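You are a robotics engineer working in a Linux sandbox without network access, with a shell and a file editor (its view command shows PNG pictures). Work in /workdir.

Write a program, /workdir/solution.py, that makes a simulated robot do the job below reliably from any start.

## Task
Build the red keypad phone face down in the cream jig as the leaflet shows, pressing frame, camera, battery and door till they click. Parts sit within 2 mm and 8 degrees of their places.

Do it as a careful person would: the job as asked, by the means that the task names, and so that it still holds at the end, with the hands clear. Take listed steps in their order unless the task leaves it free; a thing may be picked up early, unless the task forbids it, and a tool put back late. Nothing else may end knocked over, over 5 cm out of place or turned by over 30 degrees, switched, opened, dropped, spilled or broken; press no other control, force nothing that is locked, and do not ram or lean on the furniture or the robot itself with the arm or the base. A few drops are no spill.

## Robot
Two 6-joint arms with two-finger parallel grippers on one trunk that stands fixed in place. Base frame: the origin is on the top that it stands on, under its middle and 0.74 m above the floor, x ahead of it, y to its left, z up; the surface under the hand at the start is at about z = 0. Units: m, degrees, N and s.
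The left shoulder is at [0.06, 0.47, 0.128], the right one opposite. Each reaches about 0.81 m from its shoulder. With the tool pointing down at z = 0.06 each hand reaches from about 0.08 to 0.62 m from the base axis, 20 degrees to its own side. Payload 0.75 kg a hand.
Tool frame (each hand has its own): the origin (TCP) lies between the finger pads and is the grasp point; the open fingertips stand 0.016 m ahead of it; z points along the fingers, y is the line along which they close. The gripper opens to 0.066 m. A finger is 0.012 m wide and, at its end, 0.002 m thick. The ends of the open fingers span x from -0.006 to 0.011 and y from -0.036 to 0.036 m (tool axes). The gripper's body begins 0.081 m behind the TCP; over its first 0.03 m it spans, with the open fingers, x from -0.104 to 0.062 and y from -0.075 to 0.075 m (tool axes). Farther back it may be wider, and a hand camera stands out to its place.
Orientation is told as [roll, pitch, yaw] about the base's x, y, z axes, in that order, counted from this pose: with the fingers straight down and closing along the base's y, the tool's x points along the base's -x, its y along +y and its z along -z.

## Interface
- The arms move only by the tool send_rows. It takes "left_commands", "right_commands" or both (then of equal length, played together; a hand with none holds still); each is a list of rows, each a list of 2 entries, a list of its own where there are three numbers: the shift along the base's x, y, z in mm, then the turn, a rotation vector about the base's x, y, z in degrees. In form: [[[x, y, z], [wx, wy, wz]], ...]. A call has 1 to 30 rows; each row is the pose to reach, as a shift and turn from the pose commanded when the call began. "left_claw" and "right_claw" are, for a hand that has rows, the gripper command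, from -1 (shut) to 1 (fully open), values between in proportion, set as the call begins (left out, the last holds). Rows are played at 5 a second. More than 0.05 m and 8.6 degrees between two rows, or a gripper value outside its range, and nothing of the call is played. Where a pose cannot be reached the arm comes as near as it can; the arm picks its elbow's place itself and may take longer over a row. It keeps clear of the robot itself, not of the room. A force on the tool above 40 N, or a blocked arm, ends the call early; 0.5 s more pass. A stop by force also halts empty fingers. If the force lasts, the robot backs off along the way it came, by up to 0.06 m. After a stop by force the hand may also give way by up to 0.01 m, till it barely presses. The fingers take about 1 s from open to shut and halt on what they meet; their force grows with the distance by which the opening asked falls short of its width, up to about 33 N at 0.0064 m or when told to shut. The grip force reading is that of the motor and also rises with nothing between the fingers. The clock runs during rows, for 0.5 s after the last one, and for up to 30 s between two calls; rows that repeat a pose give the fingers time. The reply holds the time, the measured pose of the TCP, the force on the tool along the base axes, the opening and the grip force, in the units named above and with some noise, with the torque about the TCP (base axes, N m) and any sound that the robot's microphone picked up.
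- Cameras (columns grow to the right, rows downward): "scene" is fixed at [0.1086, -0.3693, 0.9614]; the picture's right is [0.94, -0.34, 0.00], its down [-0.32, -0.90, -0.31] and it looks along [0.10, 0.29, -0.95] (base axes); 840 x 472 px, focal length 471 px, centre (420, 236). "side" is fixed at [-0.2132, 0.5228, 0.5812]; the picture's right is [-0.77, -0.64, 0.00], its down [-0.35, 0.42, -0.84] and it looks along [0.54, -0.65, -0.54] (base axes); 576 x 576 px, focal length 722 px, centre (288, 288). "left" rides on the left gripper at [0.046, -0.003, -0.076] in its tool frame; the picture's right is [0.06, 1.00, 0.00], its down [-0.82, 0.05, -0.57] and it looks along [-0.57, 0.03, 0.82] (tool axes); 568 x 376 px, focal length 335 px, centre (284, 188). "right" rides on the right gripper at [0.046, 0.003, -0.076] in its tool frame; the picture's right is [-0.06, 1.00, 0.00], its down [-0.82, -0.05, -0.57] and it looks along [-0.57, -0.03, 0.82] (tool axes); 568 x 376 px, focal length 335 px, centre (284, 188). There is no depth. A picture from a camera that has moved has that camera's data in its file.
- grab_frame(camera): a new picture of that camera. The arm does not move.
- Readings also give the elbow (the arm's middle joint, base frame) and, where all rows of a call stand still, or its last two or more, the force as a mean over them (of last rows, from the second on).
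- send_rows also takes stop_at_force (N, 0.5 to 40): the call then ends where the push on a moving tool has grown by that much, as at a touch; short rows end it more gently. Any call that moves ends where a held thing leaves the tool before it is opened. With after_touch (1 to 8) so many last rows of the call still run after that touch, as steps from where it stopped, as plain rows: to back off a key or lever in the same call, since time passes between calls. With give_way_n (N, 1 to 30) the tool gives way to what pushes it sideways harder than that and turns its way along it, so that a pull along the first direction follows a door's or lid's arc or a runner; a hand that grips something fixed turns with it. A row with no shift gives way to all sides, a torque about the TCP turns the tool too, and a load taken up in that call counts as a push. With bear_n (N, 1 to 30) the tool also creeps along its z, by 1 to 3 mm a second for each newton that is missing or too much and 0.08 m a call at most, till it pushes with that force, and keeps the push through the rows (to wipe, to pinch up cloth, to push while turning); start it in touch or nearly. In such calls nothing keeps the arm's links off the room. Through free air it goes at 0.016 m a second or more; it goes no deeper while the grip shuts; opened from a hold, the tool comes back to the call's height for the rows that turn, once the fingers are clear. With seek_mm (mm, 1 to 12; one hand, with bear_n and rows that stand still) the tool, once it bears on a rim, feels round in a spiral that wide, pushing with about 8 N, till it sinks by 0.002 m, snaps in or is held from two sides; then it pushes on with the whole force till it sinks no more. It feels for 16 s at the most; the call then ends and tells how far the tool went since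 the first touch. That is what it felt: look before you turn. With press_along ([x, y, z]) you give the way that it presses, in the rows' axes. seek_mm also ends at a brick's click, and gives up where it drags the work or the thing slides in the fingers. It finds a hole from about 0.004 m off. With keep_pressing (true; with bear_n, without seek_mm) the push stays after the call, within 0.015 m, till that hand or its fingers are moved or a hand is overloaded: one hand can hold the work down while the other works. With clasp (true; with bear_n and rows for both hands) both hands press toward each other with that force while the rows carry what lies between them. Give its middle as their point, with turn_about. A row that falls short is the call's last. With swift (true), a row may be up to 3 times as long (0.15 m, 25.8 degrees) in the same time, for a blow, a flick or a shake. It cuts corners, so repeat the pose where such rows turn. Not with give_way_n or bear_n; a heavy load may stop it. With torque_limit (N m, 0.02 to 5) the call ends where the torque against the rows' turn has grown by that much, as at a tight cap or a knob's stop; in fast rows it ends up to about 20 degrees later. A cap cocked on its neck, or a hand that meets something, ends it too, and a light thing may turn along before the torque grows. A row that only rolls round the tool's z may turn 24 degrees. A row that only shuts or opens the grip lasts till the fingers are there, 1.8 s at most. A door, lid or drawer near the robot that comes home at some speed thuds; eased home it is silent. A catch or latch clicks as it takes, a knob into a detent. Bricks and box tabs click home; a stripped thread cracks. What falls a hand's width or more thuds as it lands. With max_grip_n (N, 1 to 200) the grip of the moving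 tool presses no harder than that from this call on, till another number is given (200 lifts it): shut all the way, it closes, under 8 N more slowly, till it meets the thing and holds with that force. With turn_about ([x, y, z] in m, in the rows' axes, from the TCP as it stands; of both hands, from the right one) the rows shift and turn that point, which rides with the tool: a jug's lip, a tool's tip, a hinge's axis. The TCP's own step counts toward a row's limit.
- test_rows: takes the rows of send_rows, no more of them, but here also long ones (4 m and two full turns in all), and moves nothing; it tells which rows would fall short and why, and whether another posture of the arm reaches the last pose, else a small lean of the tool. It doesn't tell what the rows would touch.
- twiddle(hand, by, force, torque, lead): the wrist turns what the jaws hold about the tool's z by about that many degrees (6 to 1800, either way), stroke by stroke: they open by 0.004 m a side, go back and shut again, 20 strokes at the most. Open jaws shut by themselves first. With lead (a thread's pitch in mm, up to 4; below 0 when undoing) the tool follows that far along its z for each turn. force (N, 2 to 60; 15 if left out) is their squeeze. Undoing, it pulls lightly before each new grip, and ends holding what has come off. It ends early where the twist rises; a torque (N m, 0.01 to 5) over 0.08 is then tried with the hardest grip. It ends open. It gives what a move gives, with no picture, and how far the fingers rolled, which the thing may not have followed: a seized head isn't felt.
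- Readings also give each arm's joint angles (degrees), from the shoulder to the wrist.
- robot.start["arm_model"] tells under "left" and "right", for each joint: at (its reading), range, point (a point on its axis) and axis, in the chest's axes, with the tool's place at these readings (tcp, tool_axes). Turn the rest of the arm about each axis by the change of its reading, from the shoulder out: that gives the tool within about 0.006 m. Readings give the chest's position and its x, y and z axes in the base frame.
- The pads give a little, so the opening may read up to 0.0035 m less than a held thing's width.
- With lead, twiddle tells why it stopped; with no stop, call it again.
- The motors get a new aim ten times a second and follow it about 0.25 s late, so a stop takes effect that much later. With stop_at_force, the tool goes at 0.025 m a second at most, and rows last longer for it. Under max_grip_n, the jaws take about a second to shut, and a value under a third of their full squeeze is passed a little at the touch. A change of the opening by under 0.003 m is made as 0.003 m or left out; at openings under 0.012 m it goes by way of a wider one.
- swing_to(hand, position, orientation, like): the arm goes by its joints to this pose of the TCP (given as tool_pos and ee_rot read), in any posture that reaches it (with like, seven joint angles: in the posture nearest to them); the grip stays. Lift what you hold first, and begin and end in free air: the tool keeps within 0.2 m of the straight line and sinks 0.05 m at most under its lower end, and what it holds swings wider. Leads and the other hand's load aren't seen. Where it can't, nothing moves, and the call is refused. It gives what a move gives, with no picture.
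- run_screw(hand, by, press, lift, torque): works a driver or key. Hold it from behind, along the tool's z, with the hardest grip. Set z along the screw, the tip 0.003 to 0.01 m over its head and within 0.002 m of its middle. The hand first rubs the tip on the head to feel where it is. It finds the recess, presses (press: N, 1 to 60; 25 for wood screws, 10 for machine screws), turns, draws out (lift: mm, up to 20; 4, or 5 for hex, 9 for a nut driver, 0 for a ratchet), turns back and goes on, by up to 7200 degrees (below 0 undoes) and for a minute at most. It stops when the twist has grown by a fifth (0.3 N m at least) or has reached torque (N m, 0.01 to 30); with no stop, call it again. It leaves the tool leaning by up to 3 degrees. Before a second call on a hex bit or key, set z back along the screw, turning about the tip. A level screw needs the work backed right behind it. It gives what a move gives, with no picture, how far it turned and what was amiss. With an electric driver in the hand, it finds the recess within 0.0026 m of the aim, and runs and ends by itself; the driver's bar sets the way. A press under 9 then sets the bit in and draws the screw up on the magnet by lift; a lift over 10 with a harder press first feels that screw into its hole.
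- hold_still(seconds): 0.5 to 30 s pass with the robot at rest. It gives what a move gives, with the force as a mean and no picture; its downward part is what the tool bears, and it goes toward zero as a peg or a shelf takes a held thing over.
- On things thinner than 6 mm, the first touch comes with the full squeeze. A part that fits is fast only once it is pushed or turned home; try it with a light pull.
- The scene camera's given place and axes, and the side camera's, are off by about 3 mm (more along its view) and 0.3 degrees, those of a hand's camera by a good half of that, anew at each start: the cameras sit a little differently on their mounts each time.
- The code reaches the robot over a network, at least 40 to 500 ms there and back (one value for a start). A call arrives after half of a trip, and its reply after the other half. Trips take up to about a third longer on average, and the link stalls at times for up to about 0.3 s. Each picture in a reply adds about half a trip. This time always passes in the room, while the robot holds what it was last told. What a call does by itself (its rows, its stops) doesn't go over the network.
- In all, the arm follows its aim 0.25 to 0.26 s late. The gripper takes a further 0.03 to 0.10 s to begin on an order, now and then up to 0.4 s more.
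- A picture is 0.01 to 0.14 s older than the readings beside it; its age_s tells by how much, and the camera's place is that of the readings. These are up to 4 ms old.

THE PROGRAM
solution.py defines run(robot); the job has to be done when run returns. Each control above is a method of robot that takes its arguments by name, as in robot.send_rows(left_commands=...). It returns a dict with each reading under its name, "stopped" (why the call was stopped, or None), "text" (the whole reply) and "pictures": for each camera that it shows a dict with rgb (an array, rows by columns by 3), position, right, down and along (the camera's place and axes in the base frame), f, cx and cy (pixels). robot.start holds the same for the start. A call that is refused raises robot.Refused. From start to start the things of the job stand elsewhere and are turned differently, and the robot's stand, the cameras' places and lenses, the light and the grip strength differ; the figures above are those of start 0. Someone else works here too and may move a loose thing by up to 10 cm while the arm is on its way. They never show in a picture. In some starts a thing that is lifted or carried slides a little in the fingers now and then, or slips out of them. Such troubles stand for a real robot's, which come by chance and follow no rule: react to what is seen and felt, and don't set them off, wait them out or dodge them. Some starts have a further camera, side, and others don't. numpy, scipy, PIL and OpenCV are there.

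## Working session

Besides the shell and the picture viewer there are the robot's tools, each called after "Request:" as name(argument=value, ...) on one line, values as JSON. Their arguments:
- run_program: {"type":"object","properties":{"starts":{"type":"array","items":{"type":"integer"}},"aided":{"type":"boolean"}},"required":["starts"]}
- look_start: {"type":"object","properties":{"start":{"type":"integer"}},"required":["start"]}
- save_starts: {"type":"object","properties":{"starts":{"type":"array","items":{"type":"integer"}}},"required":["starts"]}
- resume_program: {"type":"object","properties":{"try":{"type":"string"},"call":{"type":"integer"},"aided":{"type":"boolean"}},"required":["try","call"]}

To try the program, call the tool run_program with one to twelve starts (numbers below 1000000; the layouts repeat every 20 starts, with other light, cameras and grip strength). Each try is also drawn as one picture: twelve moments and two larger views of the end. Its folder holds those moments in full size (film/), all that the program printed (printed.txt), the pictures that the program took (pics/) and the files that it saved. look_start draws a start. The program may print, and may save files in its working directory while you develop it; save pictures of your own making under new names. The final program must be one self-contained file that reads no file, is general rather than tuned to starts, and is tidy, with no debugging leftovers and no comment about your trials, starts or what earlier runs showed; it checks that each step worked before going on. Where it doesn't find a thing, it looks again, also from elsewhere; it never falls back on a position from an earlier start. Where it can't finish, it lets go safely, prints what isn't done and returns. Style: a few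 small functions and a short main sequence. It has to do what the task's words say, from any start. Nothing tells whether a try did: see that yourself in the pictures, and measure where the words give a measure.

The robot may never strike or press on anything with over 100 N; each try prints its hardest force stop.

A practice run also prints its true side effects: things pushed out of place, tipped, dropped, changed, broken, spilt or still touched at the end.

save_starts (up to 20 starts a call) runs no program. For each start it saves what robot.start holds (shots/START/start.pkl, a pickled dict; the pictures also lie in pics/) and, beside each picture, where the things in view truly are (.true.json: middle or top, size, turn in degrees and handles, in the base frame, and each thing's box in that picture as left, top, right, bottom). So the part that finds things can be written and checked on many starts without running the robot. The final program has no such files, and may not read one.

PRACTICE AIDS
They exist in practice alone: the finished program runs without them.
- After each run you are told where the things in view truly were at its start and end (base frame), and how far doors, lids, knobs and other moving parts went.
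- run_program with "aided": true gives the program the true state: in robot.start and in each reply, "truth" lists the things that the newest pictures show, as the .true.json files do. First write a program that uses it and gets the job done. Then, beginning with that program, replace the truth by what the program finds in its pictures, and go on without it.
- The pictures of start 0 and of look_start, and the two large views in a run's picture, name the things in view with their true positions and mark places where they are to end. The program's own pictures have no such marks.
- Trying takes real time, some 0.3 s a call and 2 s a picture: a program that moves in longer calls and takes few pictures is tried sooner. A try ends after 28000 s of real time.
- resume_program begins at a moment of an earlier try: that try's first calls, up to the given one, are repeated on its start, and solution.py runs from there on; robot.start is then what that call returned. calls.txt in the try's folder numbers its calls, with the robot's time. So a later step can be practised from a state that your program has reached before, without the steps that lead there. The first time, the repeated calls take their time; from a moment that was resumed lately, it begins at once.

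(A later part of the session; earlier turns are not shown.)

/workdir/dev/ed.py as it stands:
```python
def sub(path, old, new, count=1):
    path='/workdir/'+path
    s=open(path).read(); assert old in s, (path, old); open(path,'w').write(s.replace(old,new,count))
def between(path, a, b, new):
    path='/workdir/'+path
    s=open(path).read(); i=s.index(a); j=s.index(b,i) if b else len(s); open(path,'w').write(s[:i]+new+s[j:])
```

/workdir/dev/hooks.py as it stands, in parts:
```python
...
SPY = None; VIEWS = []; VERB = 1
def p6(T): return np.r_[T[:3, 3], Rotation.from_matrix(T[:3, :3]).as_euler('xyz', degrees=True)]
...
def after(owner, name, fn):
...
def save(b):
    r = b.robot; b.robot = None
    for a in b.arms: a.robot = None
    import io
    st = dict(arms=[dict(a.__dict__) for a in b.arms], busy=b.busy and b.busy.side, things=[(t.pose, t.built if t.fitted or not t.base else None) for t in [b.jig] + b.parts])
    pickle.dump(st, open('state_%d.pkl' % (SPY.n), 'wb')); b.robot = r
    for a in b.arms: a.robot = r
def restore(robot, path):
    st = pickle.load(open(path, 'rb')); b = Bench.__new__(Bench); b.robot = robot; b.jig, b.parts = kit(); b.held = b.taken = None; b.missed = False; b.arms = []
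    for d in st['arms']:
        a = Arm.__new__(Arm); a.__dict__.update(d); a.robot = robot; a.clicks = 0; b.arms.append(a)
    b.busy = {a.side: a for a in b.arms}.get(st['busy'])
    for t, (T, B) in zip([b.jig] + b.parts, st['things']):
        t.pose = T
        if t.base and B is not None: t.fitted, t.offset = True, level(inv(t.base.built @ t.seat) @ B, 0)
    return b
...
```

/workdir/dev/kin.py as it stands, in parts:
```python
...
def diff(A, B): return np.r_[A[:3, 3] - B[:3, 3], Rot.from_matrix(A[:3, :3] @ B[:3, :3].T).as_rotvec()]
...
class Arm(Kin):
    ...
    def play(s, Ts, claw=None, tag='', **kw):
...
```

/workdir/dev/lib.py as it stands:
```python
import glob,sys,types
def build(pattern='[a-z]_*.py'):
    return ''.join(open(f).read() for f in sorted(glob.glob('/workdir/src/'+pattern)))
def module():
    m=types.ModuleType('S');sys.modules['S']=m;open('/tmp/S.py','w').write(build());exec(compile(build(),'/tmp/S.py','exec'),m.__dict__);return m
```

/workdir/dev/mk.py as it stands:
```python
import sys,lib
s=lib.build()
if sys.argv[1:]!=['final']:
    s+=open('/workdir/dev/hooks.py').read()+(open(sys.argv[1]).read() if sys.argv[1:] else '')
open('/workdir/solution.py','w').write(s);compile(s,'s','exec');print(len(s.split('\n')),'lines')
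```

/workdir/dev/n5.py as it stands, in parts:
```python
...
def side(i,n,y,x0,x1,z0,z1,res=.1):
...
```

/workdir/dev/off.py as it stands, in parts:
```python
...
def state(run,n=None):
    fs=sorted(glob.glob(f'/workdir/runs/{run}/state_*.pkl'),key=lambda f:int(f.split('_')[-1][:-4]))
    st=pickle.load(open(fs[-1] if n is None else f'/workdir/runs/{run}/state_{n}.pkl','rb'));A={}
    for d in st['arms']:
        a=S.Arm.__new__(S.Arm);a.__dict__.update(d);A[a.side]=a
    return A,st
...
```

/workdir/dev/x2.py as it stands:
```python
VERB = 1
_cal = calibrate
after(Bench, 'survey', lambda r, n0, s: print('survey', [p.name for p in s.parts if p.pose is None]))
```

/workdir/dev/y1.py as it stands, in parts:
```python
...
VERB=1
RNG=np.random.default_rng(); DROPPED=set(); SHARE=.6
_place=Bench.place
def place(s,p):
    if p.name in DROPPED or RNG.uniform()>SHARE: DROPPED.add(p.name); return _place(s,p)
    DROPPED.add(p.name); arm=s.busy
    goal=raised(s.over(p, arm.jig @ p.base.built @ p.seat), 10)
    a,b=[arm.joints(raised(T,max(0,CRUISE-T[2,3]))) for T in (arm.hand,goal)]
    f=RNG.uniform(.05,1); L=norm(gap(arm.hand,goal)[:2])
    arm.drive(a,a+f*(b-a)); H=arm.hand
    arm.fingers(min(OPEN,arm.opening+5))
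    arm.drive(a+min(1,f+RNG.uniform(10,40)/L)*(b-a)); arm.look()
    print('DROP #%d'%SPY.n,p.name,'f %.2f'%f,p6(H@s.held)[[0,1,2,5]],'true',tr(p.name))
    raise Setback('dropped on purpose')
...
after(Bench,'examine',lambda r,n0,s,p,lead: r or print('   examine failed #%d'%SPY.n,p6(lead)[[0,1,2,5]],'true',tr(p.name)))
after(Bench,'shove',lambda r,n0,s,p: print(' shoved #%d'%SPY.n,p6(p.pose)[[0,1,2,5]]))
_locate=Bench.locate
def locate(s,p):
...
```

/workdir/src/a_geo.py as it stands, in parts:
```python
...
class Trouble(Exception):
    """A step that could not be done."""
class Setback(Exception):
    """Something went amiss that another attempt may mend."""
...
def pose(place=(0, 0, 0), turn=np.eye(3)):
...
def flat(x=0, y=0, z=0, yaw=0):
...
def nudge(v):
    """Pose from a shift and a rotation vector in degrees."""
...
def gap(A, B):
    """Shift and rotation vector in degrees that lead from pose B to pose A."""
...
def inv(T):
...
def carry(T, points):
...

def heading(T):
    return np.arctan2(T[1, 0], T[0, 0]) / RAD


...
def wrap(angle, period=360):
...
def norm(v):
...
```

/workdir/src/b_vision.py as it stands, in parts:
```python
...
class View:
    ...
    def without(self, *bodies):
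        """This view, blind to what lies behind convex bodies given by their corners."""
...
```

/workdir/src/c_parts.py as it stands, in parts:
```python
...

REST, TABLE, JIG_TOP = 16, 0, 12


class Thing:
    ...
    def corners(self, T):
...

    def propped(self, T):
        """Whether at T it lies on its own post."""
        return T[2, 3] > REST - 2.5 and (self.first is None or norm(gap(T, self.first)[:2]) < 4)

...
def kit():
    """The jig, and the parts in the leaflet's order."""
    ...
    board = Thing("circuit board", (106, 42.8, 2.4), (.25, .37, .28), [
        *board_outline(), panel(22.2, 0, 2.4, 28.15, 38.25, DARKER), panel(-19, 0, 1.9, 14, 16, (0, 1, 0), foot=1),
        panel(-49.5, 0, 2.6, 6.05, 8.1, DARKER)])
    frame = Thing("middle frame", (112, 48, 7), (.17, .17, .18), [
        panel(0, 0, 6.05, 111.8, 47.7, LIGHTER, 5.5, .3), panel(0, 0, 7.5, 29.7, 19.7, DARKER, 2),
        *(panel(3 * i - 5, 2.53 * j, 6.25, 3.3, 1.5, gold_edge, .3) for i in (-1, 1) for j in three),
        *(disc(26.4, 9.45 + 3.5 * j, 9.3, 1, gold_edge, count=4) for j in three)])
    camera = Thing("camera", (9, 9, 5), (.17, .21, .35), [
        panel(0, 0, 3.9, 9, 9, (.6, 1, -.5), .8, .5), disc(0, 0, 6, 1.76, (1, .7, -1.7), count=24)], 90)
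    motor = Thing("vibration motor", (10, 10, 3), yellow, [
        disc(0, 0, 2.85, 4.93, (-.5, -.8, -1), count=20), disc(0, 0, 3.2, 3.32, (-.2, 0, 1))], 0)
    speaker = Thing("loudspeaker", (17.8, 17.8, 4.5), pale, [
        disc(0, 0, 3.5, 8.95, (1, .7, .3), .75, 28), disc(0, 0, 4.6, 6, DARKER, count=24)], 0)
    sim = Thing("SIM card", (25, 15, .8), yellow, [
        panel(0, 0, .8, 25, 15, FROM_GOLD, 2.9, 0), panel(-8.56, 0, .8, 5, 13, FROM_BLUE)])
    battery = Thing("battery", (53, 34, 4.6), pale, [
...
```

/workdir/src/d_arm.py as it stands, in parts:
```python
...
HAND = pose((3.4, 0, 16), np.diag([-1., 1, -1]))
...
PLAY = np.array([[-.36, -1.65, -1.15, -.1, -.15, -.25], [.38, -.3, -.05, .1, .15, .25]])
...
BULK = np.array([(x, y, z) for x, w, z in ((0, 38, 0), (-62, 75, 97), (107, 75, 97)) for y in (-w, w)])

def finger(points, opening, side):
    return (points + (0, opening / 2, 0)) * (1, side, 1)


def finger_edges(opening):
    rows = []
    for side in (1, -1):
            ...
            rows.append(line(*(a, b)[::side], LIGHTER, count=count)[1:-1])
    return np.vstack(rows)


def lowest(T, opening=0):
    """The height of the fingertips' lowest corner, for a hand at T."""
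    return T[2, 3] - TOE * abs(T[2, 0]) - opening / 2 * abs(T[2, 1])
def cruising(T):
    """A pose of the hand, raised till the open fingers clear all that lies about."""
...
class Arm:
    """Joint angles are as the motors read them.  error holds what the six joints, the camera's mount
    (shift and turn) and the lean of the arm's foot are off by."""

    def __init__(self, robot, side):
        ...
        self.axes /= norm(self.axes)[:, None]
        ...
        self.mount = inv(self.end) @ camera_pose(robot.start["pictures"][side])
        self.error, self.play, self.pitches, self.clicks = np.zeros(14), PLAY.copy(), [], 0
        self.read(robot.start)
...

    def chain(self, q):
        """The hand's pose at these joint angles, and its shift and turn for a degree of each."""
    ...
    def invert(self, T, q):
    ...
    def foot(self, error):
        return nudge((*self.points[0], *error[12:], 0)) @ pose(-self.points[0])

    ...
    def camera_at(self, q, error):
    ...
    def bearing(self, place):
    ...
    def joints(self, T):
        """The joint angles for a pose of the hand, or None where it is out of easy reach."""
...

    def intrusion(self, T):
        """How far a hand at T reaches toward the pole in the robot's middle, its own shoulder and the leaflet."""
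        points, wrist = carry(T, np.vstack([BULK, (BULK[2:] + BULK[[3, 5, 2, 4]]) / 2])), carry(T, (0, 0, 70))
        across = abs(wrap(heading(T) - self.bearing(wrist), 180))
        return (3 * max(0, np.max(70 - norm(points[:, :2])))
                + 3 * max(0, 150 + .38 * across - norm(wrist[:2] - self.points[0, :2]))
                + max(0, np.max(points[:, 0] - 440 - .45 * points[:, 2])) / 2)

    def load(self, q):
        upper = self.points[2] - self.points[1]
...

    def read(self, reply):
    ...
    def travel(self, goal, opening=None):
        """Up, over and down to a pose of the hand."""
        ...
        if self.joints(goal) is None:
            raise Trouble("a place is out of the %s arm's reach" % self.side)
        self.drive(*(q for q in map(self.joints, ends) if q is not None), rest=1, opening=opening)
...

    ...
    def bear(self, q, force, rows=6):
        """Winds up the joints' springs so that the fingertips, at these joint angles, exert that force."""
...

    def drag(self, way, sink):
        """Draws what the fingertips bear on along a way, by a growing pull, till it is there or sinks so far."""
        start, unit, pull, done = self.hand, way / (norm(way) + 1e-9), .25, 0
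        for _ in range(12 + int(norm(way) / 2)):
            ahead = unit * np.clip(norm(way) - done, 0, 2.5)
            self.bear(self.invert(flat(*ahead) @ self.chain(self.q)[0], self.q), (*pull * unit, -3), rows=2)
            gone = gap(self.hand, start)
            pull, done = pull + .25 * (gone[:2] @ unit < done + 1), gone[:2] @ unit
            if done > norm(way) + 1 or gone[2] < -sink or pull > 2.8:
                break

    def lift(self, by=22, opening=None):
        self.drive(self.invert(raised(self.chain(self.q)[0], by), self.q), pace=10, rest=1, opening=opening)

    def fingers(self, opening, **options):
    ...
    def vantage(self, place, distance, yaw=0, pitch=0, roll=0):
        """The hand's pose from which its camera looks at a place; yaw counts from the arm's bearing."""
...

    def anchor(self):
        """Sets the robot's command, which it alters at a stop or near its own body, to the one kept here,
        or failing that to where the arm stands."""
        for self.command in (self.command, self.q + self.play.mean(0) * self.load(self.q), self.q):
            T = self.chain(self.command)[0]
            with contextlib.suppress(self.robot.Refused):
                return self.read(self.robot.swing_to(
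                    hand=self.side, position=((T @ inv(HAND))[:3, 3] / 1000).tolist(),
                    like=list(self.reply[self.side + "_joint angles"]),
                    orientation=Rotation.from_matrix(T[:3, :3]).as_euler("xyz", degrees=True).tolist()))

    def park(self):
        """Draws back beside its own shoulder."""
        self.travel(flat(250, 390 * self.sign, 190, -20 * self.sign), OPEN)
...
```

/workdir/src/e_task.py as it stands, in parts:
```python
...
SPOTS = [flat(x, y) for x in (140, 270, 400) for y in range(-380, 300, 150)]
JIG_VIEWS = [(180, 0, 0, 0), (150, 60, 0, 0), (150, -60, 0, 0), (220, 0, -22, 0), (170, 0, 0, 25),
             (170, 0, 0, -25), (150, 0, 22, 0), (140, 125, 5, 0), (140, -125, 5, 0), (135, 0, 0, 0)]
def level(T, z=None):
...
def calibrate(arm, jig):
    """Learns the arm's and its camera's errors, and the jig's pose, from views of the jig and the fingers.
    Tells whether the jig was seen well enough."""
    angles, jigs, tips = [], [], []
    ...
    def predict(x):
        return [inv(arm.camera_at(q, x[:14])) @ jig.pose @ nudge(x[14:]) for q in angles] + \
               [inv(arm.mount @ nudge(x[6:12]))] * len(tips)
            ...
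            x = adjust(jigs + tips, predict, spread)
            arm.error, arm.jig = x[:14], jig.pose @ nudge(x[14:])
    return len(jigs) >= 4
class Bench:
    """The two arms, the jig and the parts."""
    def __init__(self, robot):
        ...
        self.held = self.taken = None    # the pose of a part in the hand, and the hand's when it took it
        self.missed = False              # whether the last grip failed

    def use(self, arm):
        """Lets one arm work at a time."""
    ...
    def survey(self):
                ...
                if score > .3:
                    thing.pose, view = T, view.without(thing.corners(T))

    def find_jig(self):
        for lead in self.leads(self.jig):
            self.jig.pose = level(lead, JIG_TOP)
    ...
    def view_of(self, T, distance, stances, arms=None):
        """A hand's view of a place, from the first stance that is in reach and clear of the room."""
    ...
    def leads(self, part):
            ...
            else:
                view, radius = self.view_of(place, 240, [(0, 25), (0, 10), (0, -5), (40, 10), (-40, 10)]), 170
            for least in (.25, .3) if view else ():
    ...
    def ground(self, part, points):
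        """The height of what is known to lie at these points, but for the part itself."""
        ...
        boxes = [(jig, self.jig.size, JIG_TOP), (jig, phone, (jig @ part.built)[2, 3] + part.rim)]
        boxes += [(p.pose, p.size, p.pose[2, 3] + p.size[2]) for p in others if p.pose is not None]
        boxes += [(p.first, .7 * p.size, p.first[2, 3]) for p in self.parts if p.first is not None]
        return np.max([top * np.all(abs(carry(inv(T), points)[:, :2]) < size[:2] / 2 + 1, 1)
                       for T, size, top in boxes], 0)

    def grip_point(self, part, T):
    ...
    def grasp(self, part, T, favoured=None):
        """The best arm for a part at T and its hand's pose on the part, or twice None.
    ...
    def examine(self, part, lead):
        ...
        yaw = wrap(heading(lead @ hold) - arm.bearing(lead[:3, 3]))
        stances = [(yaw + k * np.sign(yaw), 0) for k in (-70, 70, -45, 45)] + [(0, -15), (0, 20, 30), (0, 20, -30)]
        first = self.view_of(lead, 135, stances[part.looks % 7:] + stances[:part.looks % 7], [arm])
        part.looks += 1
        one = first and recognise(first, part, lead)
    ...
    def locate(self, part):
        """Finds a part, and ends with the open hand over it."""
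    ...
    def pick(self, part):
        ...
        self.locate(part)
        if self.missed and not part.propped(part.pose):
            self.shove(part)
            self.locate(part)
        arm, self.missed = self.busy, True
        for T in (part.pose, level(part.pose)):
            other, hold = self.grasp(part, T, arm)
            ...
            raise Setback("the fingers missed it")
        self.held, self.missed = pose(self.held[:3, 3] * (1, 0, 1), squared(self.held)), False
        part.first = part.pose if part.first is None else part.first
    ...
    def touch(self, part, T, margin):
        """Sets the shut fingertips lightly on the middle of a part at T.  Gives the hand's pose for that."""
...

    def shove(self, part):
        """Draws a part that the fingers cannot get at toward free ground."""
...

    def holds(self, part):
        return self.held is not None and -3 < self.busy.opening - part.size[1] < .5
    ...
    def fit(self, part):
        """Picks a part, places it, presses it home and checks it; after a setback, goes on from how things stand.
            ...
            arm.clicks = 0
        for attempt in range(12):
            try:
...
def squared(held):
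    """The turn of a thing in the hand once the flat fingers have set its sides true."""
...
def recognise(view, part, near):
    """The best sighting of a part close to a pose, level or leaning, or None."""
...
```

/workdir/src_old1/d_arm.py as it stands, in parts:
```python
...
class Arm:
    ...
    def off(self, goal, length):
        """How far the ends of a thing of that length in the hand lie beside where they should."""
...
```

View /workdir/runs/047_start50/film/11_1576s.png

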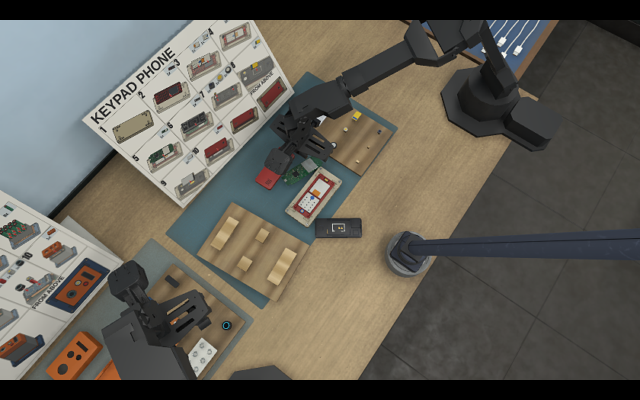

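```bash
cd /workdir; cp -r src src_old5; cd dev; cat > /tmp/e1.py <<'E'
import sys; sys.path.insert(0,'/workdir/dev')
from ed import *
sub('src/a_geo.py', "    return np.vstack(rows)\n\n\n\ndef moved", "    return np.vstack(rows)\n\n\ndef moved")
sub('src/c_parts.py', "(1, .7, -1.7)", "(.5, .2, -1)")
sub('src/c_parts.py', "REST, TABLE, JIG_TOP = 16, 0, 12\n", "REST, TABLE, JIG_TOP, PLATE = 16, 0, 12, np.array([150, 220, 7])\n")
# one frame for both arms
sub('src/d_arm.py', """    \"\"\"Joint angles are as the motors read them.  error holds what the six joints, the camera's mount
    (shift and turn) and the lean of the arm's foot are off by.\"\"\"""", """    \"\"\"Joint angles are as the motors read them.  error holds what the six joints, the camera's mount
    (shift and turn) and the arm's foot (lean and shift) are off by.\"\"\"""")
sub('src/d_arm.py', "np.zeros(14), PLAY", "np.zeros(16), PLAY")
sub('src/d_arm.py', "return nudge((*self.points[0], *error[12:], 0)) @ pose(-self.points[0])", "return flat(*error[14:]) @ nudge((*self.points[0], *error[12:14], 0)) @ pose(-self.points[0])")
between('src/d_arm.py', "    def intrusion(self, T):", "    def load(self, q):", '''    def intrusion(self, T):
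        """How far a hand at T reaches toward the pole in the robot's middle, its own shoulder and the leaflet."""
        points = carry(T, np.vstack([BULK, (BULK[2:] + BULK[[3, 5, 2, 4]]) / 2]))
        shoulder = norm(carry(inv(self.foot(self.error)) @ T, WAIST)[:, :2] - self.points[0, :2])
        return (3 * max(0, np.max(70 - norm(points[:, :2]))) + 3 * max(0, np.max(88 - shoulder))
                + max(0, np.max(points[:, 0] - 440 - .45 * points[:, 2])) / 2)

''')
sub('src/d_arm.py', "\n\n\ndef finger(points", """
WAIST = np.array([(x, y, z) for x, w, z in ((-35, 0, 0), (-62, 25, 80), (-40, 75, 65), (30, 75, 65), (107, 30, 97))
                  for y in (-w, w)])


def finger(points""")
between('src/d_arm.py', "    def anchor(self):", "    def park(self):", '''    def anchor(self):
        """Sets the robot's command, which it alters at a stop or near its own body, to one that is known."""
        standing = self.q + self.play.mean(0) * self.load(self.q)
        if abs(self.command - standing).max() > 1.2:
            self.command = standing
        T = self.chain(self.command)[0]
        with contextlib.suppress(self.robot.Refused):
            self.read(self.robot.swing_to(
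                hand=self.side, position=((T @ inv(HAND))[:3, 3] / 1000).tolist(),
                like=list(self.reply[self.side + "_joint angles"]),
                orientation=Rotation.from_matrix(T[:3, :3]).as_euler("xyz", degrees=True).tolist()))

''')
between('src/d_arm.py', "    def drag(self, way, sink):", "    def lift(self", '''    def drag(self, way, sink):
        """Draws what the fingertips bear on along a way, by a growing pull, till it is there or sinks so far."""
        start, unit, pull, done, aside = self.hand, way / (norm(way) + 1e-9), .25, 0, 0
        for _ in range(12 + int(norm(way) / 1.5)):
            ahead, force = unit * np.clip(norm(way) - done, 0, 2.5) - aside / 2, pull * unit - np.tanh(aside / 4)
            self.bear(self.invert(flat(*ahead) @ self.chain(self.q)[0], self.q), (*force, -3), rows=2)
            gone = gap(self.hand, start)
            pull, done = pull + .25 * (gone[:2] @ unit < done + 1), gone[:2] @ unit
            aside = gone[:2] - done * unit
            if done > norm(way) + 1 or gone[2] < -sink or pull > 2.8:
                break

''')
sub('src/e_task.py', '''    """Learns the arm's and its camera's errors, and the jig's pose, from views of the jig and the fingers.
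    Tells whether the jig was seen well enough."""''', '''    """Learns the arm's and its camera's errors, and the jig's turn, from views of the jig and the fingers.
    Tells whether the jig was seen well enough."""''')
sub('src/e_task.py', "[inv(arm.camera_at(q, x[:14])) @ jig.pose @ nudge(x[14:]) for q in angles]", "[inv(arm.camera_at(q, x[:16])) @ jig.pose @ nudge((0, 0, *x[16:])) for q in angles]")
sub('src/e_task.py', "arm.error, arm.jig = x[:14], jig.pose @ nudge(x[14:])", "arm.error, arm.jig = x[:16], jig.pose @ nudge((0, 0, *x[16:]))")
sub('src/e_task.py', """        self.missed = False              # whether the last grip failed
""", """        self.missed = False              # whether the last grip failed
        self.plates = []                 # the poses of the two rests' base plates
""")
sub('src/e_task.py', """                    thing.pose, view = T, view.without(thing.corners(T))
""", """                    thing.pose, view = T, view.without(thing.corners(T))
        for part, post in ((small[-1], small[-1].post), (self.parts[0], flat(-1, -80))):
            self.plates += [part.pose @ inv(post)] if part.pose is not None else []
""")
sub('src/e_task.py', """        boxes += [(p.pose, p.size, p.pose[2, 3] + p.size[2]) for p in others""", """        boxes += [(T, PLATE, PLATE[2]) for T in self.plates]
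        boxes += [(p.pose, p.size, p.pose[2, 3] + p.size[2]) for p in others""")
between('src/e_task.py', "    def shove(self, part):", "    def holds(self, part):", '''    def way_out(self, part):
        """The shift that takes a part, without climbing, to even ground with room for the fingers."""
        shares = np.array([(x, y, 0) for x in np.linspace(-.5, .5, 9) for y in np.linspace(-.5, .5, 5)])
        body = carry(part.pose, shares * part.size)
        room = np.vstack([carry(part.pose, shares * (part.size * (.6, 1, 0) + (8, 2 * k, 0))) for k in (6, 12, 18)])
        options = []
        for yaw in heading(part.pose) + np.arange(0, 360, 15):
            ways = np.outer(np.arange(0, 101, 5), flat(yaw=yaw)[:3, 0])
            under = np.array([self.ground(part, body + way) for way in ways])
            climbs = np.cumsum(np.maximum(0, np.diff(under, axis=0, prepend=under[:1])).mean(1))
            for way, heights, climb in list(zip(ways, under, climbs))[4::2]:
                uneven = np.r_[heights, self.ground(part, room + way)] - heights.min()
                options.append((60 * abs(uneven).mean() + 150 * climb + norm(way) / 5
                                + norm(part.pose[:2, 3] + way[:2] - self.busy.jig[:2, 3]) / 5
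                                + self.busy.intrusion(flat(*way) @ self.busy.hand), way))
        return min(options, key=lambda option: option[0])[1]

    def shove(self, part):
        """Draws a part that the fingers cannot get at toward free ground."""
        arm, above = self.busy, self.busy.hand
        view = self.view_of(part.pose, 220, WIDE, [arm])
        for other in self.parts if view else ():
            if other is not part and not other.fitted and other.pose is not None and not other.propped(other.pose):
                seen = recognise(view.without(part.corners(part.pose)), other, other.pose)
                other.pose = level(seen.pose) if seen else other.pose
        arm.travel(above)
        way = self.way_out(part)
        self.touch(part, part.pose, 2)
        arm.drag(way[:2], REST)
        part.pose = flat(*arm.hand[:2, 3], TABLE, heading(part.pose))
        arm.bear(arm.q, (0, 0, 0))
        arm.lift()

''')
sub('src/e_task.py', "self.view_of(place, 240, [(0, 25), (0, 10), (0, -5), (40, 10), (-40, 10)]), 170", "self.view_of(place, 240, WIDE), 170")
sub('src/e_task.py', "JIG_VIEWS = [", "WIDE = [(0, 25), (0, 10), (0, -5), (40, 10), (-40, 10)]\nJIG_VIEWS = [")
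sub('src/e_task.py', "for attempt in range(12):", "for attempt in range(16):")
sub('dev/hooks.py', "things=[(t.pose,", "plates=b.plates, firsts=[t.first for t in b.parts], things=[(t.pose,")
sub('dev/hooks.py', "b.missed = False; b.arms = []", "b.missed = False; b.arms = []; b.plates = st.get('plates', [])\n    for t, T in zip(b.parts, st.get('firsts', [])): t.first = T")
sub('dev/hooks.py', "a.clicks = 0; b.arms.append(a)", "a.clicks = 0; a.error = np.r_[a.error, 0, 0][:16]; b.arms.append(a)")
sub('dev/off.py', "a.__dict__.update(d);A[a.side]=a", "a.__dict__.update(d);a.error=np.r_[a.error,0,0][:16];A[a.side]=a")
E
python /tmp/e1.py; python mk.py x2.py; cat > /tmp/c1.py <<'E'
import sys; sys.path.insert(0,'/workdir/dev')
from off import *
A,st=state('047_start63');arm=A['right']
b=S.Bench.__new__(S.Bench);b.jig,b.parts=S.kit();b.arms=list(A.values());b.busy=arm;b.plates=[]
for t,(T,B) in zip([b.jig]+b.parts,st['things']): t.pose=T
for p in b.parts[7:11]:
    lead=p.pose;a,hold=b.grasp(p,lead);yaw=S.wrap(S.heading(lead@hold)-a.bearing(lead[:3,3]))
    print(p.name,p6(lead),a.side,p6(hold),'yaw %.0f'%yaw,'intr %.1f'%a.intrusion(lead@hold))
    for s in [(yaw + k * np.sign(yaw), 0) for k in (-70, 70, -45, 45)] + [(0, -15), (0, 20, 30), (0, 20, -30)]+[(0,25),(0,10)]:
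        g=S.cruising(a.vantage(lead[:3,3],135,*s));print('   ',np.round(s),a.joints(g) is not None,'%.1f'%a.intrusion(g))
E
python /tmp/c1.py
```

```text
1311 lines
camera [ 148.71 -369.77   16.      0.      0.    -96.24] right [  0.     0.     0.37   0.    15.   180.  ] yaw 35 intr 1.9
    [-35.   0.] True 156.6
    [105.   0.] True 67.3
    [-10.   0.] True 157.6
    [80.  0.] True 90.1
    [  0 -15] False 180.3
    [ 0 20 30] True 39.1
    [  0  20 -30] True 39.8
    [ 0 25] True 27.1
    [ 0 10] True 82.6
vibration motor [ 227.17 -333.08   16.      0.      0.    -96.24] right [  0.    0.   -0.7   0.    0.  180. ] yaw 44 intr 0.0
    [-26.   0.] True 0.0
    [114.   0.] True 0.0
    [-1.  0.] True 0.0
    [89.  0.] True 0.0
    [  0 -15] True 0.0
    [ 0 20 30] True 0.0
    [  0  20 -30] True 0.0
    [ 0 25] True 0.0
    [ 0 10] True 0.0
loudspeaker [ 233.15 -278.41   16.      0.      0.    -96.24] right [  0.    0.   -0.5   0.    0.  180. ] yaw 36 intr 0.0
    [-34.   0.] True 0.0
    [106.   0.] True 0.0
    [-9.  0.] True 0.0
    [81.  0.] True 0.0
    [  0 -15] True 0.0
    [ 0 20 30] True 0.0
    [  0  20 -30] True 0.0
    [ 0 25] True 0.0
    [ 0 10] True 0.0
SIM card [ 221.73 -382.79   16.      0.      0.    -96.24] right [  0.    0.   -1.1   0.    0.  180. ] yaw 55 intr 0.0
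    [-15.   0.] True 10.2
    [125.   0.] True 0.0
    [10.  0.] True 10.5
    [100.   0.] True 0.0
    [  0 -15] False 55.9
    [ 0 20 30] True 0.0
    [  0  20 -30] True 0.0
    [ 0 25] True 0.0
    [ 0 10] True 0.0
```

```bash
cd /workdir/dev; cat > /tmp/c1.py <<'E'
import sys; sys.path.insert(0,'/workdir/dev')
from off import *
A,st=state('047_start63');a=A['right']
for place in ((148.7,-369.8,16),(140,-380,16)):
  for s in [(0,20,30),(0,30,30),(0,30,-30),(0,35,25),(0,35,-25),(0,40,25),(0,35,0),(0,45,0),(0,50,0),(40,30,0),(-40,30,0),(90,0,-25),(90,0,25),(60,20,-20),(60,20,20),(120,0,0),(150,0,0)]:
    g=S.cruising(a.vantage(np.array(place),135,*s));q=a.joints(g);print('   ',np.round(s),q if q is None else q.round(),'%.1f'%a.intrusion(g), (g@a.mount)[:3,2])
E
python /tmp/c1.py
```

```text
    [ 0 20 30] [ 15. -14. 146.  17.  79. -36.] 39.2 [-0.09  0.47 -0.88]
    [ 0 30 30] [ 20.  -6. 141.  15.  82. -28.] 16.3 [-0.19  0.35 -0.92]
    [  0  30 -30] [ 78.  -6. 141. -11.  82.  27.] 17.9 [ 0.43 -0.18 -0.89]
    [ 0 35 25] [ 26.  -3. 139.  13.  83. -21.] 2.2 [-0.21  0.24 -0.95]
    [  0  35 -25] [ 72.  -3. 139.  -8.  83.  20.] 4.0 [ 0.32 -0.21 -0.92]
    [ 0 40 25] [ 27.   1. 137.  12.  85. -18.] 0.0 [-0.26  0.17 -0.95]
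    [ 0 35  0] [ 49.  -6. 140.   2.  79.  -0.] 1.1 [ 0.03 -0.02 -1.  ]
    [ 0 45  0] [ 49.   3. 134.   2.  85.  -0.] 0.0 [-0.09 -0.15 -0.98]
    [ 0 50  0] [ 49.   7. 132.   2.  88.  -0.] 0.0 [-0.14 -0.21 -0.97]
    [40 30  0] [ 65. -14. 145. -10.  74. -18.] 24.2 [ 0.04  0.09 -1.  ]
    [-40  30   0] [ 33. -13. 145.  14.  74.  18.] 22.1 [ 0.09 -0.02 -1.  ]
    [ 90   0 -25] None 175.4 [-0.18  0.66 -0.73]
    [90  0 25] [ 41. -12. 139.  -1.  75. -97.] 0.0 [-0.64  0.15 -0.76]
    [ 60  20 -20] [ 92. -38. 159. -24.  71. -10.] 200.3 [ 0.21  0.37 -0.91]
    [60 20 20] [ 49. -13. 142.  -4.  76. -54.] 27.5 [-0.32  0.18 -0.93]
    [120   0   0] [  38.  -31.  153.    2.   56. -131.] 20.3 [-0.56  0.15 -0.82]
    [150   0   0] [  42.  -29.  151.    2.   55. -157.] 98.1 [-0.56 -0.15 -0.82]
    [ 0 20 30] [ 13. -16. 148.  16.  80. -37.] 79.2 [-0.09  0.47 -0.88]
    [ 0 30 30] [ 18.  -8. 143.  14.  82. -29.] 56.3 [-0.19  0.35 -0.92]
    [  0  30 -30] [ 80.  -8. 143. -10.  82.  28.] 57.7 [ 0.43 -0.18 -0.89]
    [ 0 35 25] [ 24.  -5. 142.  12.  83. -22.] 42.3 [-0.21  0.24 -0.95]
    [  0  35 -25] [ 74.  -5. 142.  -8.  83.  21.] 43.9 [ 0.32 -0.21 -0.92]
    [ 0 40 25] [ 26.  -1. 139.  12.  84. -19.] 27.8 [-0.26  0.18 -0.95]
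    [ 0 35  0] [ 49.  -9. 143.   2.  79.  -0.] 41.3 [ 0.03 -0.02 -1.  ]
    [ 0 45  0] [ 49.   1. 137.   2.  85.  -0.] 10.9 [-0.09 -0.15 -0.98]
    [ 0 50  0] [ 49.   6. 135.   2.  87.  -0.] 0.0 [-0.14 -0.21 -0.97]
    [40 30  0] [ 66. -16. 148.  -9.  75. -18.] 56.6 [ 0.04  0.09 -1.  ]
    [-40  30   0] [ 32. -16. 147.  14.  75.  17.] 55.5 [ 0.09 -0.02 -1.  ]
    [ 90   0 -25] None 214.8 [-0.18  0.66 -0.73]
    [90  0 25] [ 40. -15. 142.  -1.  75. -97.] 7.1 [-0.64  0.15 -0.76]
    [ 60  20 -20] None 237.5 [ 0.21  0.37 -0.91]
    [60 20 20] [ 49. -15. 144.  -4.  76. -54.] 67.5 [-0.32  0.18 -0.93]
    [120   0   0] [  37.  -35.  155.    2.   58. -133.] 53.6 [-0.56  0.15 -0.82]
    [150   0   0] [  42.  -32.  153.    2.   56. -157.] 137.7 [-0.56 -0.15 -0.82]
```

```bash
cd /workdir/dev; cat > /tmp/e2.py <<'E'
import sys; sys.path.insert(0,'/workdir/dev')
from ed import *
sub('src/e_task.py', """        stances = [(yaw + k * np.sign(yaw), 0) for k in (-70, 70, -45, 45)] + [(0, -15), (0, 20, 30), (0, 20, -30)]
        first = self.view_of(lead, 135, stances[part.looks % 7:] + stances[:part.looks % 7], [arm])
""", """        stances = [(yaw + k * np.sign(yaw), 0) for k in (-70, 70, -45, 45)] + OBLIQUE
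        first = self.view_of(lead, 135, stances[part.looks % 9:] + stances[:part.looks % 9], [arm])
""")
sub('src/e_task.py', "JIG_VIEWS = [", "OBLIQUE = [(0, -15), (90, 0, 25), (-90, 0, -25), (0, 40, 25), (0, 40, -25)]\nJIG_VIEWS = [")
sub('src/e_task.py', "WIDE = [(0, 25), (0, 10), (0, -5), (40, 10), (-40, 10)]", "WIDE = [(0, 25), (0, 10), (0, -5), (40, 10), (-40, 10), (0, 45)]")
E
python /tmp/e2.py; cat > /tmp/c2.py <<'E'
import sys,time; sys.path.insert(0,'/workdir/dev')
from off import *
A,st=state('047_start50');arm=A['left']
b=S.Bench.__new__(S.Bench);b.jig,b.parts=S.kit();b.arms=list(A.values());b.busy=arm
for t,(T,B) in zip([b.jig]+b.parts,st['things']): t.pose=T;t.fitted=B is not None
arm.jig=b.jig.pose
b.plates=[b.parts[11].pose@S.inv(b.parts[11].post),S.flat(296,201,0,-83)]
print([p6(T)[[0,1,5]] for T in b.plates+[b.jig.pose,b.parts[6].pose,b.parts[12].pose]])
p=b.parts[5];ims=[]
for T in (S.flat(311,24,7,-90)@S.nudge((0,0,0,19,0,0)),S.flat(316,21,0,-90),S.flat(320,-23,0,-90),S.flat(290,80,4,-60),S.flat(250,-90,10,-70),S.flat(300,150,12,-80)):
    p.pose=T;arm.q=arm.joints(S.flat(*T[:2,3],40,S.heading(T)));t=time.time();w=b.way_out(p);print(p6(T),w,time.time()-t)
    X,Y=np.meshgrid(np.arange(100,460),np.arange(330,-300,-1));g=b.ground(p,np.c_[X.ravel(),Y.ravel(),0*X.ravel()]).reshape(X.shape)
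    im=cv2.cvtColor(np.uint8(np.clip(g*10,0,255)),cv2.COLOR_GRAY2BGR)
    for U,c in ((T,(0,0,255)),(S.flat(*w)@T,(0,255,0))):
        P=p.corners(U)[:,:2];cv2.polylines(im,[cv2.convexHull(np.int32(np.c_[P[:,0]-100,330-P[:,1]]))],True,c)
    ims.append(im[100:560,40:])
cv2.imwrite('a.png',np.vstack([np.hstack(ims[:3]),np.hstack(ims[3:])]))
E
python /tmp/c2.py
```

```text
[array([ 305.86, -185.04,  -90.  ]), array([296., 201., -83.]), array([256.05,   1.5 , -91.02]), array([161.73,  33.57,  36.82]), array([345.52,  11.69, -92.79])]
[311.  24.   7.  19.   0. -90.] [ 0. 40.  0.] 0.2171494960784912
[316.  21.   0.   0.   0. -90.] [ 0. 50.  0.] 0.2088611125946045
[320. -23.   0.   0.   0. -90.] [ -5.18 -19.32   0.  ] 0.20620298385620117
[290.  80.   4.   0.   0. -60.] [17.32 10.    0.  ] 0.22069978713989258Traceback (most recent call last):
  File "/tmp/c2.py", line 11, in <module>
    p.pose=T;arm.q=arm.joints(S.flat(*T[:2,3],40,S.heading(T)));t=time.time();w=b.way_out(p);print(p6(T),w,time.time()-t)
                                                                                ~~~~~~~~~^^^
  File "/tmp/S.py", line 946, in way_out
    + self.busy.intrusion(flat(*way) @ self.busy.hand), way))
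                                       ^^^^^^^^^^^^^^
  File "/tmp/S.py", line 481, in hand
    return self.hand_at(self.q)
           ~~~~~~~~~~~~^^^^^^^^
  File "/tmp/S.py", line 474, in hand_at
    return self.foot(error) @ self.chain(q + error[:6])[0]
                                         ~~^~~~~~~~~~~
TypeError: unsupported operand type(s) for +: 'NoneType' and 'float'
```

View /workdir/dev/a.png

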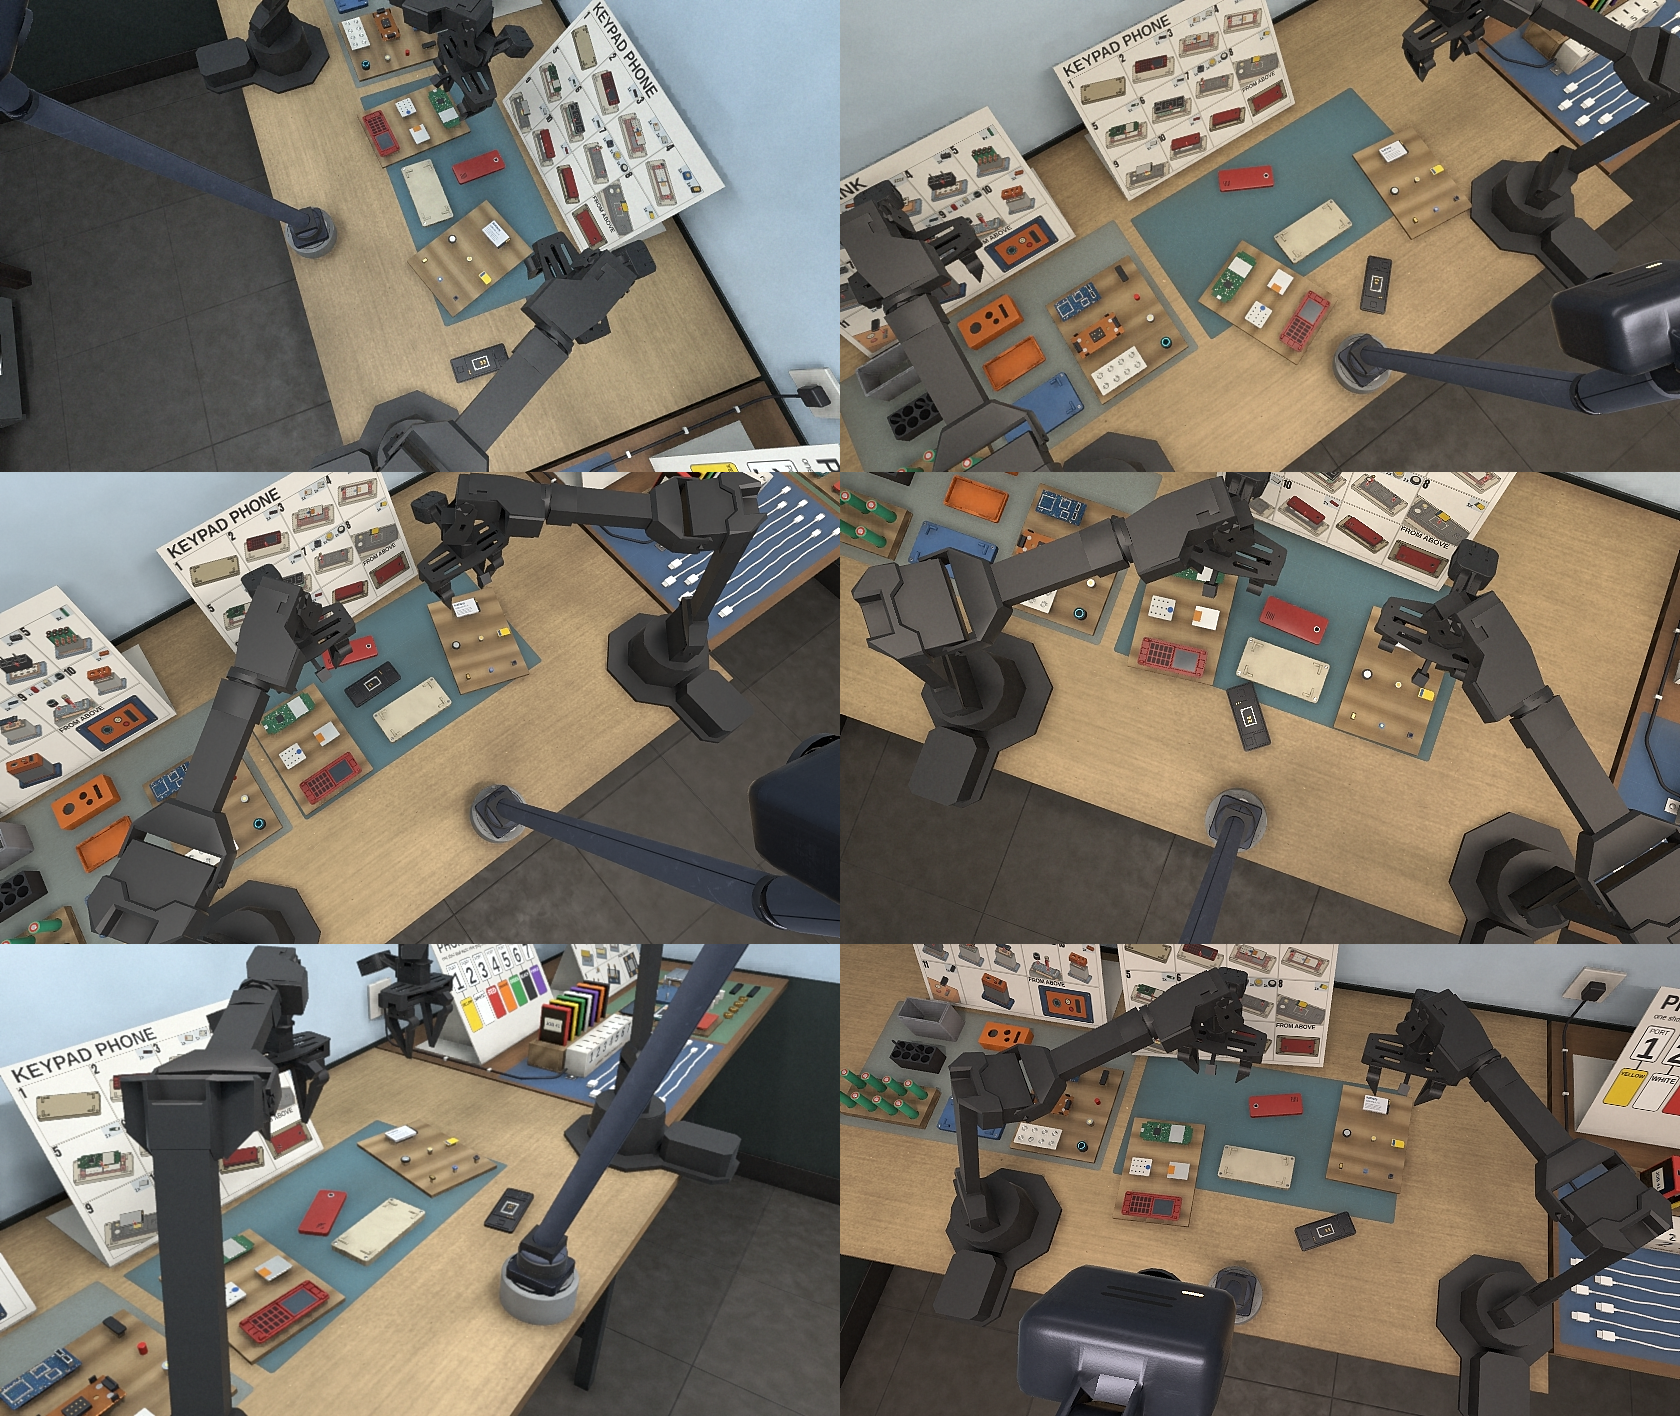

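```bash
cd /workdir/dev; cat > /tmp/e3.py <<'E'
import sys; sys.path.insert(0,'/workdir/dev')
from ed import *
sub('src/c_parts.py', '''    def propped(self, T):''', '''    def patch(self, margin=0, share=1):
        """Points spread over a share of its length, and over its width and a margin on either side."""
        grid = np.array([(x * share, y, 0) for x in np.linspace(-.5, .5, 9) for y in np.linspace(-.5, .5, 5)])
        return carry(self.pose, grid * (self.size + (0, 2 * margin, 0)))

    def propped(self, T):''')
sub('src/a_geo.py', '''def heading(T):''', '''def covered(T, size, points):
    """Which of the points lie over or under a box of that size at T."""
    return np.all(abs(carry(inv(T), points)[..., :2]) < size[:2] / 2 + 1, -1)


def heading(T):''')
sub('src/e_task.py', """        return np.max([top * np.all(abs(carry(inv(T), points)[:, :2]) < size[:2] / 2 + 1, 1)
                       for T, size, top in boxes], 0)
""", """        return np.max([top * covered(T, size, points) for T, size, top in boxes], 0)
""")
between('src/e_task.py', "    def way_out(self, part):", "    def holds(self, part):", '''    def way_out(self, part, spared):
        """The shift that takes a part, without climbing, off some points and to even ground with room to grip."""
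        arm, room = self.busy, np.vstack([part.patch(margin, .6) for margin in (0, 6, 12, 18)])
        options = []
        for yaw in heading(part.pose) + np.arange(0, 360, 15):
            ways = np.outer(np.arange(0, 101, 5), flat(yaw=yaw)[:3, 0])
            under = self.ground(part, part.patch() + ways[:, None])
            climbs = np.cumsum(np.maximum(0, np.diff(under, axis=0, prepend=under[:1])).mean(1))
            for way, heights, climb in list(zip(ways, under, climbs))[3::2]:
                T, uneven = flat(*way) @ part.pose, np.r_[heights, self.ground(part, room + way)] - heights.min()
                cost = 60 * abs(uneven).mean() + 150 * climb + 10 * covered(T, part.size, spared).sum()
                cost += norm(way) / 5 + norm(gap(T, arm.jig)[:2]) / 5 + arm.intrusion(flat(*way) @ arm.hand)
                options.append((cost, way))
        return min(options, key=lambda option: option[0])[1]

    def shove(self, part, spared=np.zeros((0, 3))):
        """Draws a part toward free ground under the shut fingertips."""
        arm = self.busy
        self.touch(part, part.pose, 2)
        arm.drag(self.way_out(part, spared)[:2], REST)
        part.pose = flat(*arm.hand[:2, 3], min(part.pose[2, 3], arm.hand[2, 3] - part.top), heading(part.pose))
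        arm.bear(arm.q, (0, 0, 0))
        arm.lift()

    def make_room(self, part):
        """For a part that the fingers could not get at: by turns, draws a loose part beside it away, or itself."""
        arm, above, room = self.busy, self.busy.hand, part.patch(30)
        view, crowding = self.view_of(part.pose, 220, WIDE, [arm]), []
        arm.travel(above)
        for other in self.parts if view else ():
            if other is not part and not other.fitted and other.pose is not None and not other.propped(other.pose):
                seen = recognise(view.without(part.corners(part.pose)), other, other.pose)
                other.pose = level(seen.pose) if seen else other.pose
                buried = covered(part.pose, part.size + 16, other.pose[:3, 3])
                crowding += [other] if seen and covered(other.pose, other.size, room).any() and not buried else []
        if crowding and self.misses % 2:
            self.shove(crowding[0], room)
        else:
            self.shove(part)

''')
sub('src/e_task.py', "        self.missed = False              # whether the last grip failed\n", "        self.misses = 0                  # how many grips in a row have failed\n")
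sub('src/e_task.py', """        if self.missed and not part.propped(part.pose):
            self.shove(part)
            self.locate(part)
        arm, self.missed = self.busy, True
""", """        if self.misses and not part.propped(part.pose):
            self.make_room(part)
            self.locate(part)
        arm, self.misses = self.busy, self.misses + 1
""")
sub('src/e_task.py', "self.held, self.missed = pose(self.held[:3, 3] * (1, 0, 1), squared(self.held)), False", "self.held, self.misses = pose(self.held[:3, 3] * (1, 0, 1), squared(self.held)), 0")
sub('src/d_arm.py', 'raise Trouble("a place is out of', 'raise Setback("a place is out of')
sub('dev/hooks.py', "b.missed = False;", "b.misses = 0;")
sub('dev/y1.py', "after(Bench,'shove',lambda r,n0,s,p: print(' shoved #%d'%SPY.n,p6(p.pose)[[0,1,2,5]]))\n", "")
sub('dev/y1.py', "if p.name in DROPPED or RNG.uniform()>SHARE:", "if p.name in DROPPED or RNG.uniform()>SHARE or not p.long:")
sub('dev/y1.py', "SHARE=.6", "SHARE=.8")
open('/workdir/dev/hooks.py','a').write("after(Bench,'shove',lambda r,n0,s,p,*a: print(' shoved #%d'%SPY.n,p.name,p6(p.pose)[[0,1,2,5]]))\n")
E
python /tmp/e3.py; sed -n 295,304p ../runs/047_start50/calls.txt | cut -c1-150
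cat > x12.py <<'E'
BASE = 301
def main(robot):
    b = restore(robot, '/workdir/runs/047_start50/state_273.pkl'); arm = b.busy = b.arms[0]; arm.read(robot.start)
    arm.command = arm.q.copy(); arm.lift(5); arm.anchor()
    b.plates = [b.parts[11].pose @ inv(b.parts[11].post), flat(290, 197, 0, -83)]
    p = b.parts[5]; p.first = flat(369, 205.5, 16.4, -84); p.pose = flat(304, 20, 7, -90)
    b.fit(p); b.fit(b.parts[6]); b.use(None)
E
python mk.py x12.py; grep -n "left the tool" ../runs/047_start50/printed.txt | head -2 | cut -c1-100
```

```text
295 473.2 s send_rows
296 476.2 s send_rows
297 477.4 s send_rows
298 479.6 s send_rows
299 480.4 s swing_to
300 481.4 s send_rows
301 482.3 s send_rows
302 482.4 s grab_frame
303 485.6 s send_rows
304 485.7 s grab_frame
1333 lines
101:   ! #296 send_rows stopped in row 11 (left hand): the held thing left the tool; the commanded p
102:Setback with the circuit board: stopped in row 11 (left hand): the held thing left the tool; the
```

```bash
cd /workdir/dev; sed -i 's/BASE = 301/BASE = 299/' x12.py; python mk.py x12.py
```

```text
1333 lines
```

Request:
resume_program(try="047_start50", call=299, aided=true)

```text
start 50: the program ran to its end; ended at 879 s after 265 calls; force stops 0; side effects: none; picture: runs/048_start50/film.png
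truly, at the start (base frame, m): front housing middle [0.217, 0.192, 0.02], turned -83.0 degrees; rubber keymat middle [0.29, 0.237, 0.018], turned -83.0 degrees; display module middle [0.299, 0.162, 0.018], turned -83.0 degrees; earpiece middle [0.225, -0.127, 0.018], turned -89.0 degrees; microphone middle [0.226, -0.177, 0.018], turned -89.0 degrees; keypad circuit board middle [0.374, 0.21, 0.017], turned -83.0 degrees; loudspeaker middle [0.299, -0.126, 0.018], turned -89.0 degrees; vibration motor middle [0.3, -0.181, 0.018], turned -89.0 degrees; sim card middle [0.301, -0.231, 0.016], turned -89.0 degrees; middle frame middle [0.166, 0.038, 0.005], turned 37.0 degrees; camera module middle [0.227, -0.227, 0.019], turned -89.0 degrees; keypad battery middle [0.378, -0.175, 0.019], turned -89.0 degrees; battery door middle [0.348, 0.021, 0.004], turned -93.0 degrees; small parts rest middle [0.308, -0.176, 0.008], turned -89.0 degrees; housing parts rest middle [0.296, 0.201, 0.008], turned -83.0 degrees; keypad phone leaflet middle [0.585, 0.008, 0.133], turned -93.0 degrees
truly, at the end (base frame, m): front housing middle [0.26, 0.011, 0.016], turned -90.0 degrees; rubber keymat middle [0.259, 0.033, 0.015], turned -90.0 degrees; display module middle [0.259, -0.012, 0.015], turned -90.0 degrees; earpiece middle [0.259, -0.039, 0.015], turned -90.0 degrees; microphone middle [0.259, 0.059, 0.015], turned -90.0 degrees; keypad circuit board middle [0.259, 0.011, 0.018], turned -90.0 degrees; loudspeaker middle [0.299, -0.126, 0.018], turned -89.0 degrees; vibration motor middle [0.3, -0.181, 0.018], turned -89.0 degrees; sim card middle [0.301, -0.231, 0.016], turned -89.0 degrees; middle frame middle [0.26, 0.011, 0.02], turned -90.0 degrees; camera module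 middle [0.227, -0.227, 0.019], turned -89.0 degrees; keypad battery middle [0.378, -0.175, 0.019], turned -89.0 degrees; battery door middle [0.388, 0.003, 0.004], turned -92.0 degrees; charge indicator middle [0.235, 0.365, 0.014], turned -90.0 degrees; torch module middle [0.29, 0.365, 0.014], turned -90.0 degrees; spring plate middle [0.24, 0.46, 0.018], turned -90.0 degrees
```

```bash
cd /workdir; grep -E "Setback|located|drag|picked|Stopped|shoved|FIT|Trace|Error" runs/048_start50/printed.txt | cut -c1-170; cd dev; python mk.py y1.py
```

```text
 located #306 circuit board left [303.9   20.34   7.2  -90.64] true [311.  24.   0.  16. -90.  19.]
Setback with the circuit board: the arm does not follow
 located #341 circuit board left [303.89  20.51   6.97 -90.54] true [311.  24.   0.  16. -90.  19.]
   drag [ 29.89 -18.21] 29 [ 32.37 -17.03  -0.1 ]
 shoved #384 battery door [380.86  -0.79   0.15 -91.34]
 located #389 circuit board left [303.99  20.41   7.13 -90.67] true [311.  24.   0.  16. -90.  19.]
Setback with the circuit board: the fingers missed it
 located #411 circuit board left [307.29  19.67   6.37 -90.56] true [314.  24.   0.  15. -90.  17.]
   drag [22.88 38.75] 22 [25.84 39.91 -5.86]
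 shoved #447 circuit board [333.69  60.02   1.77 -90.56]
 located #452 circuit board left [330.6   55.32   0.32 -93.36] true [337.  59.   0.   3. -93.   0.]
 picked #459 width 42.2 force 8.2 hold [ 0.14  0.   -0.64  0.   -0.1   0.  ]
Setback with the circuit board: stopped in row 4 (left hand): the held thing left the tool; the commanded pose is now the measured one
   drag [ 0.17 -0.98] 11 [ 0.1  -1.26  0.19]
FIT #521 t809 circuit board
 located #526 middle frame left [159.83  35.82   0.56  36.04] true [166.  38.   0.   9.  37.   0.]
 picked #533 width 47.4 force 15.5 hold [ 0.33  0.   -1.62  0.   -0.03  0.  ]
FIT #562 t874 middle frame
1361 lines
```

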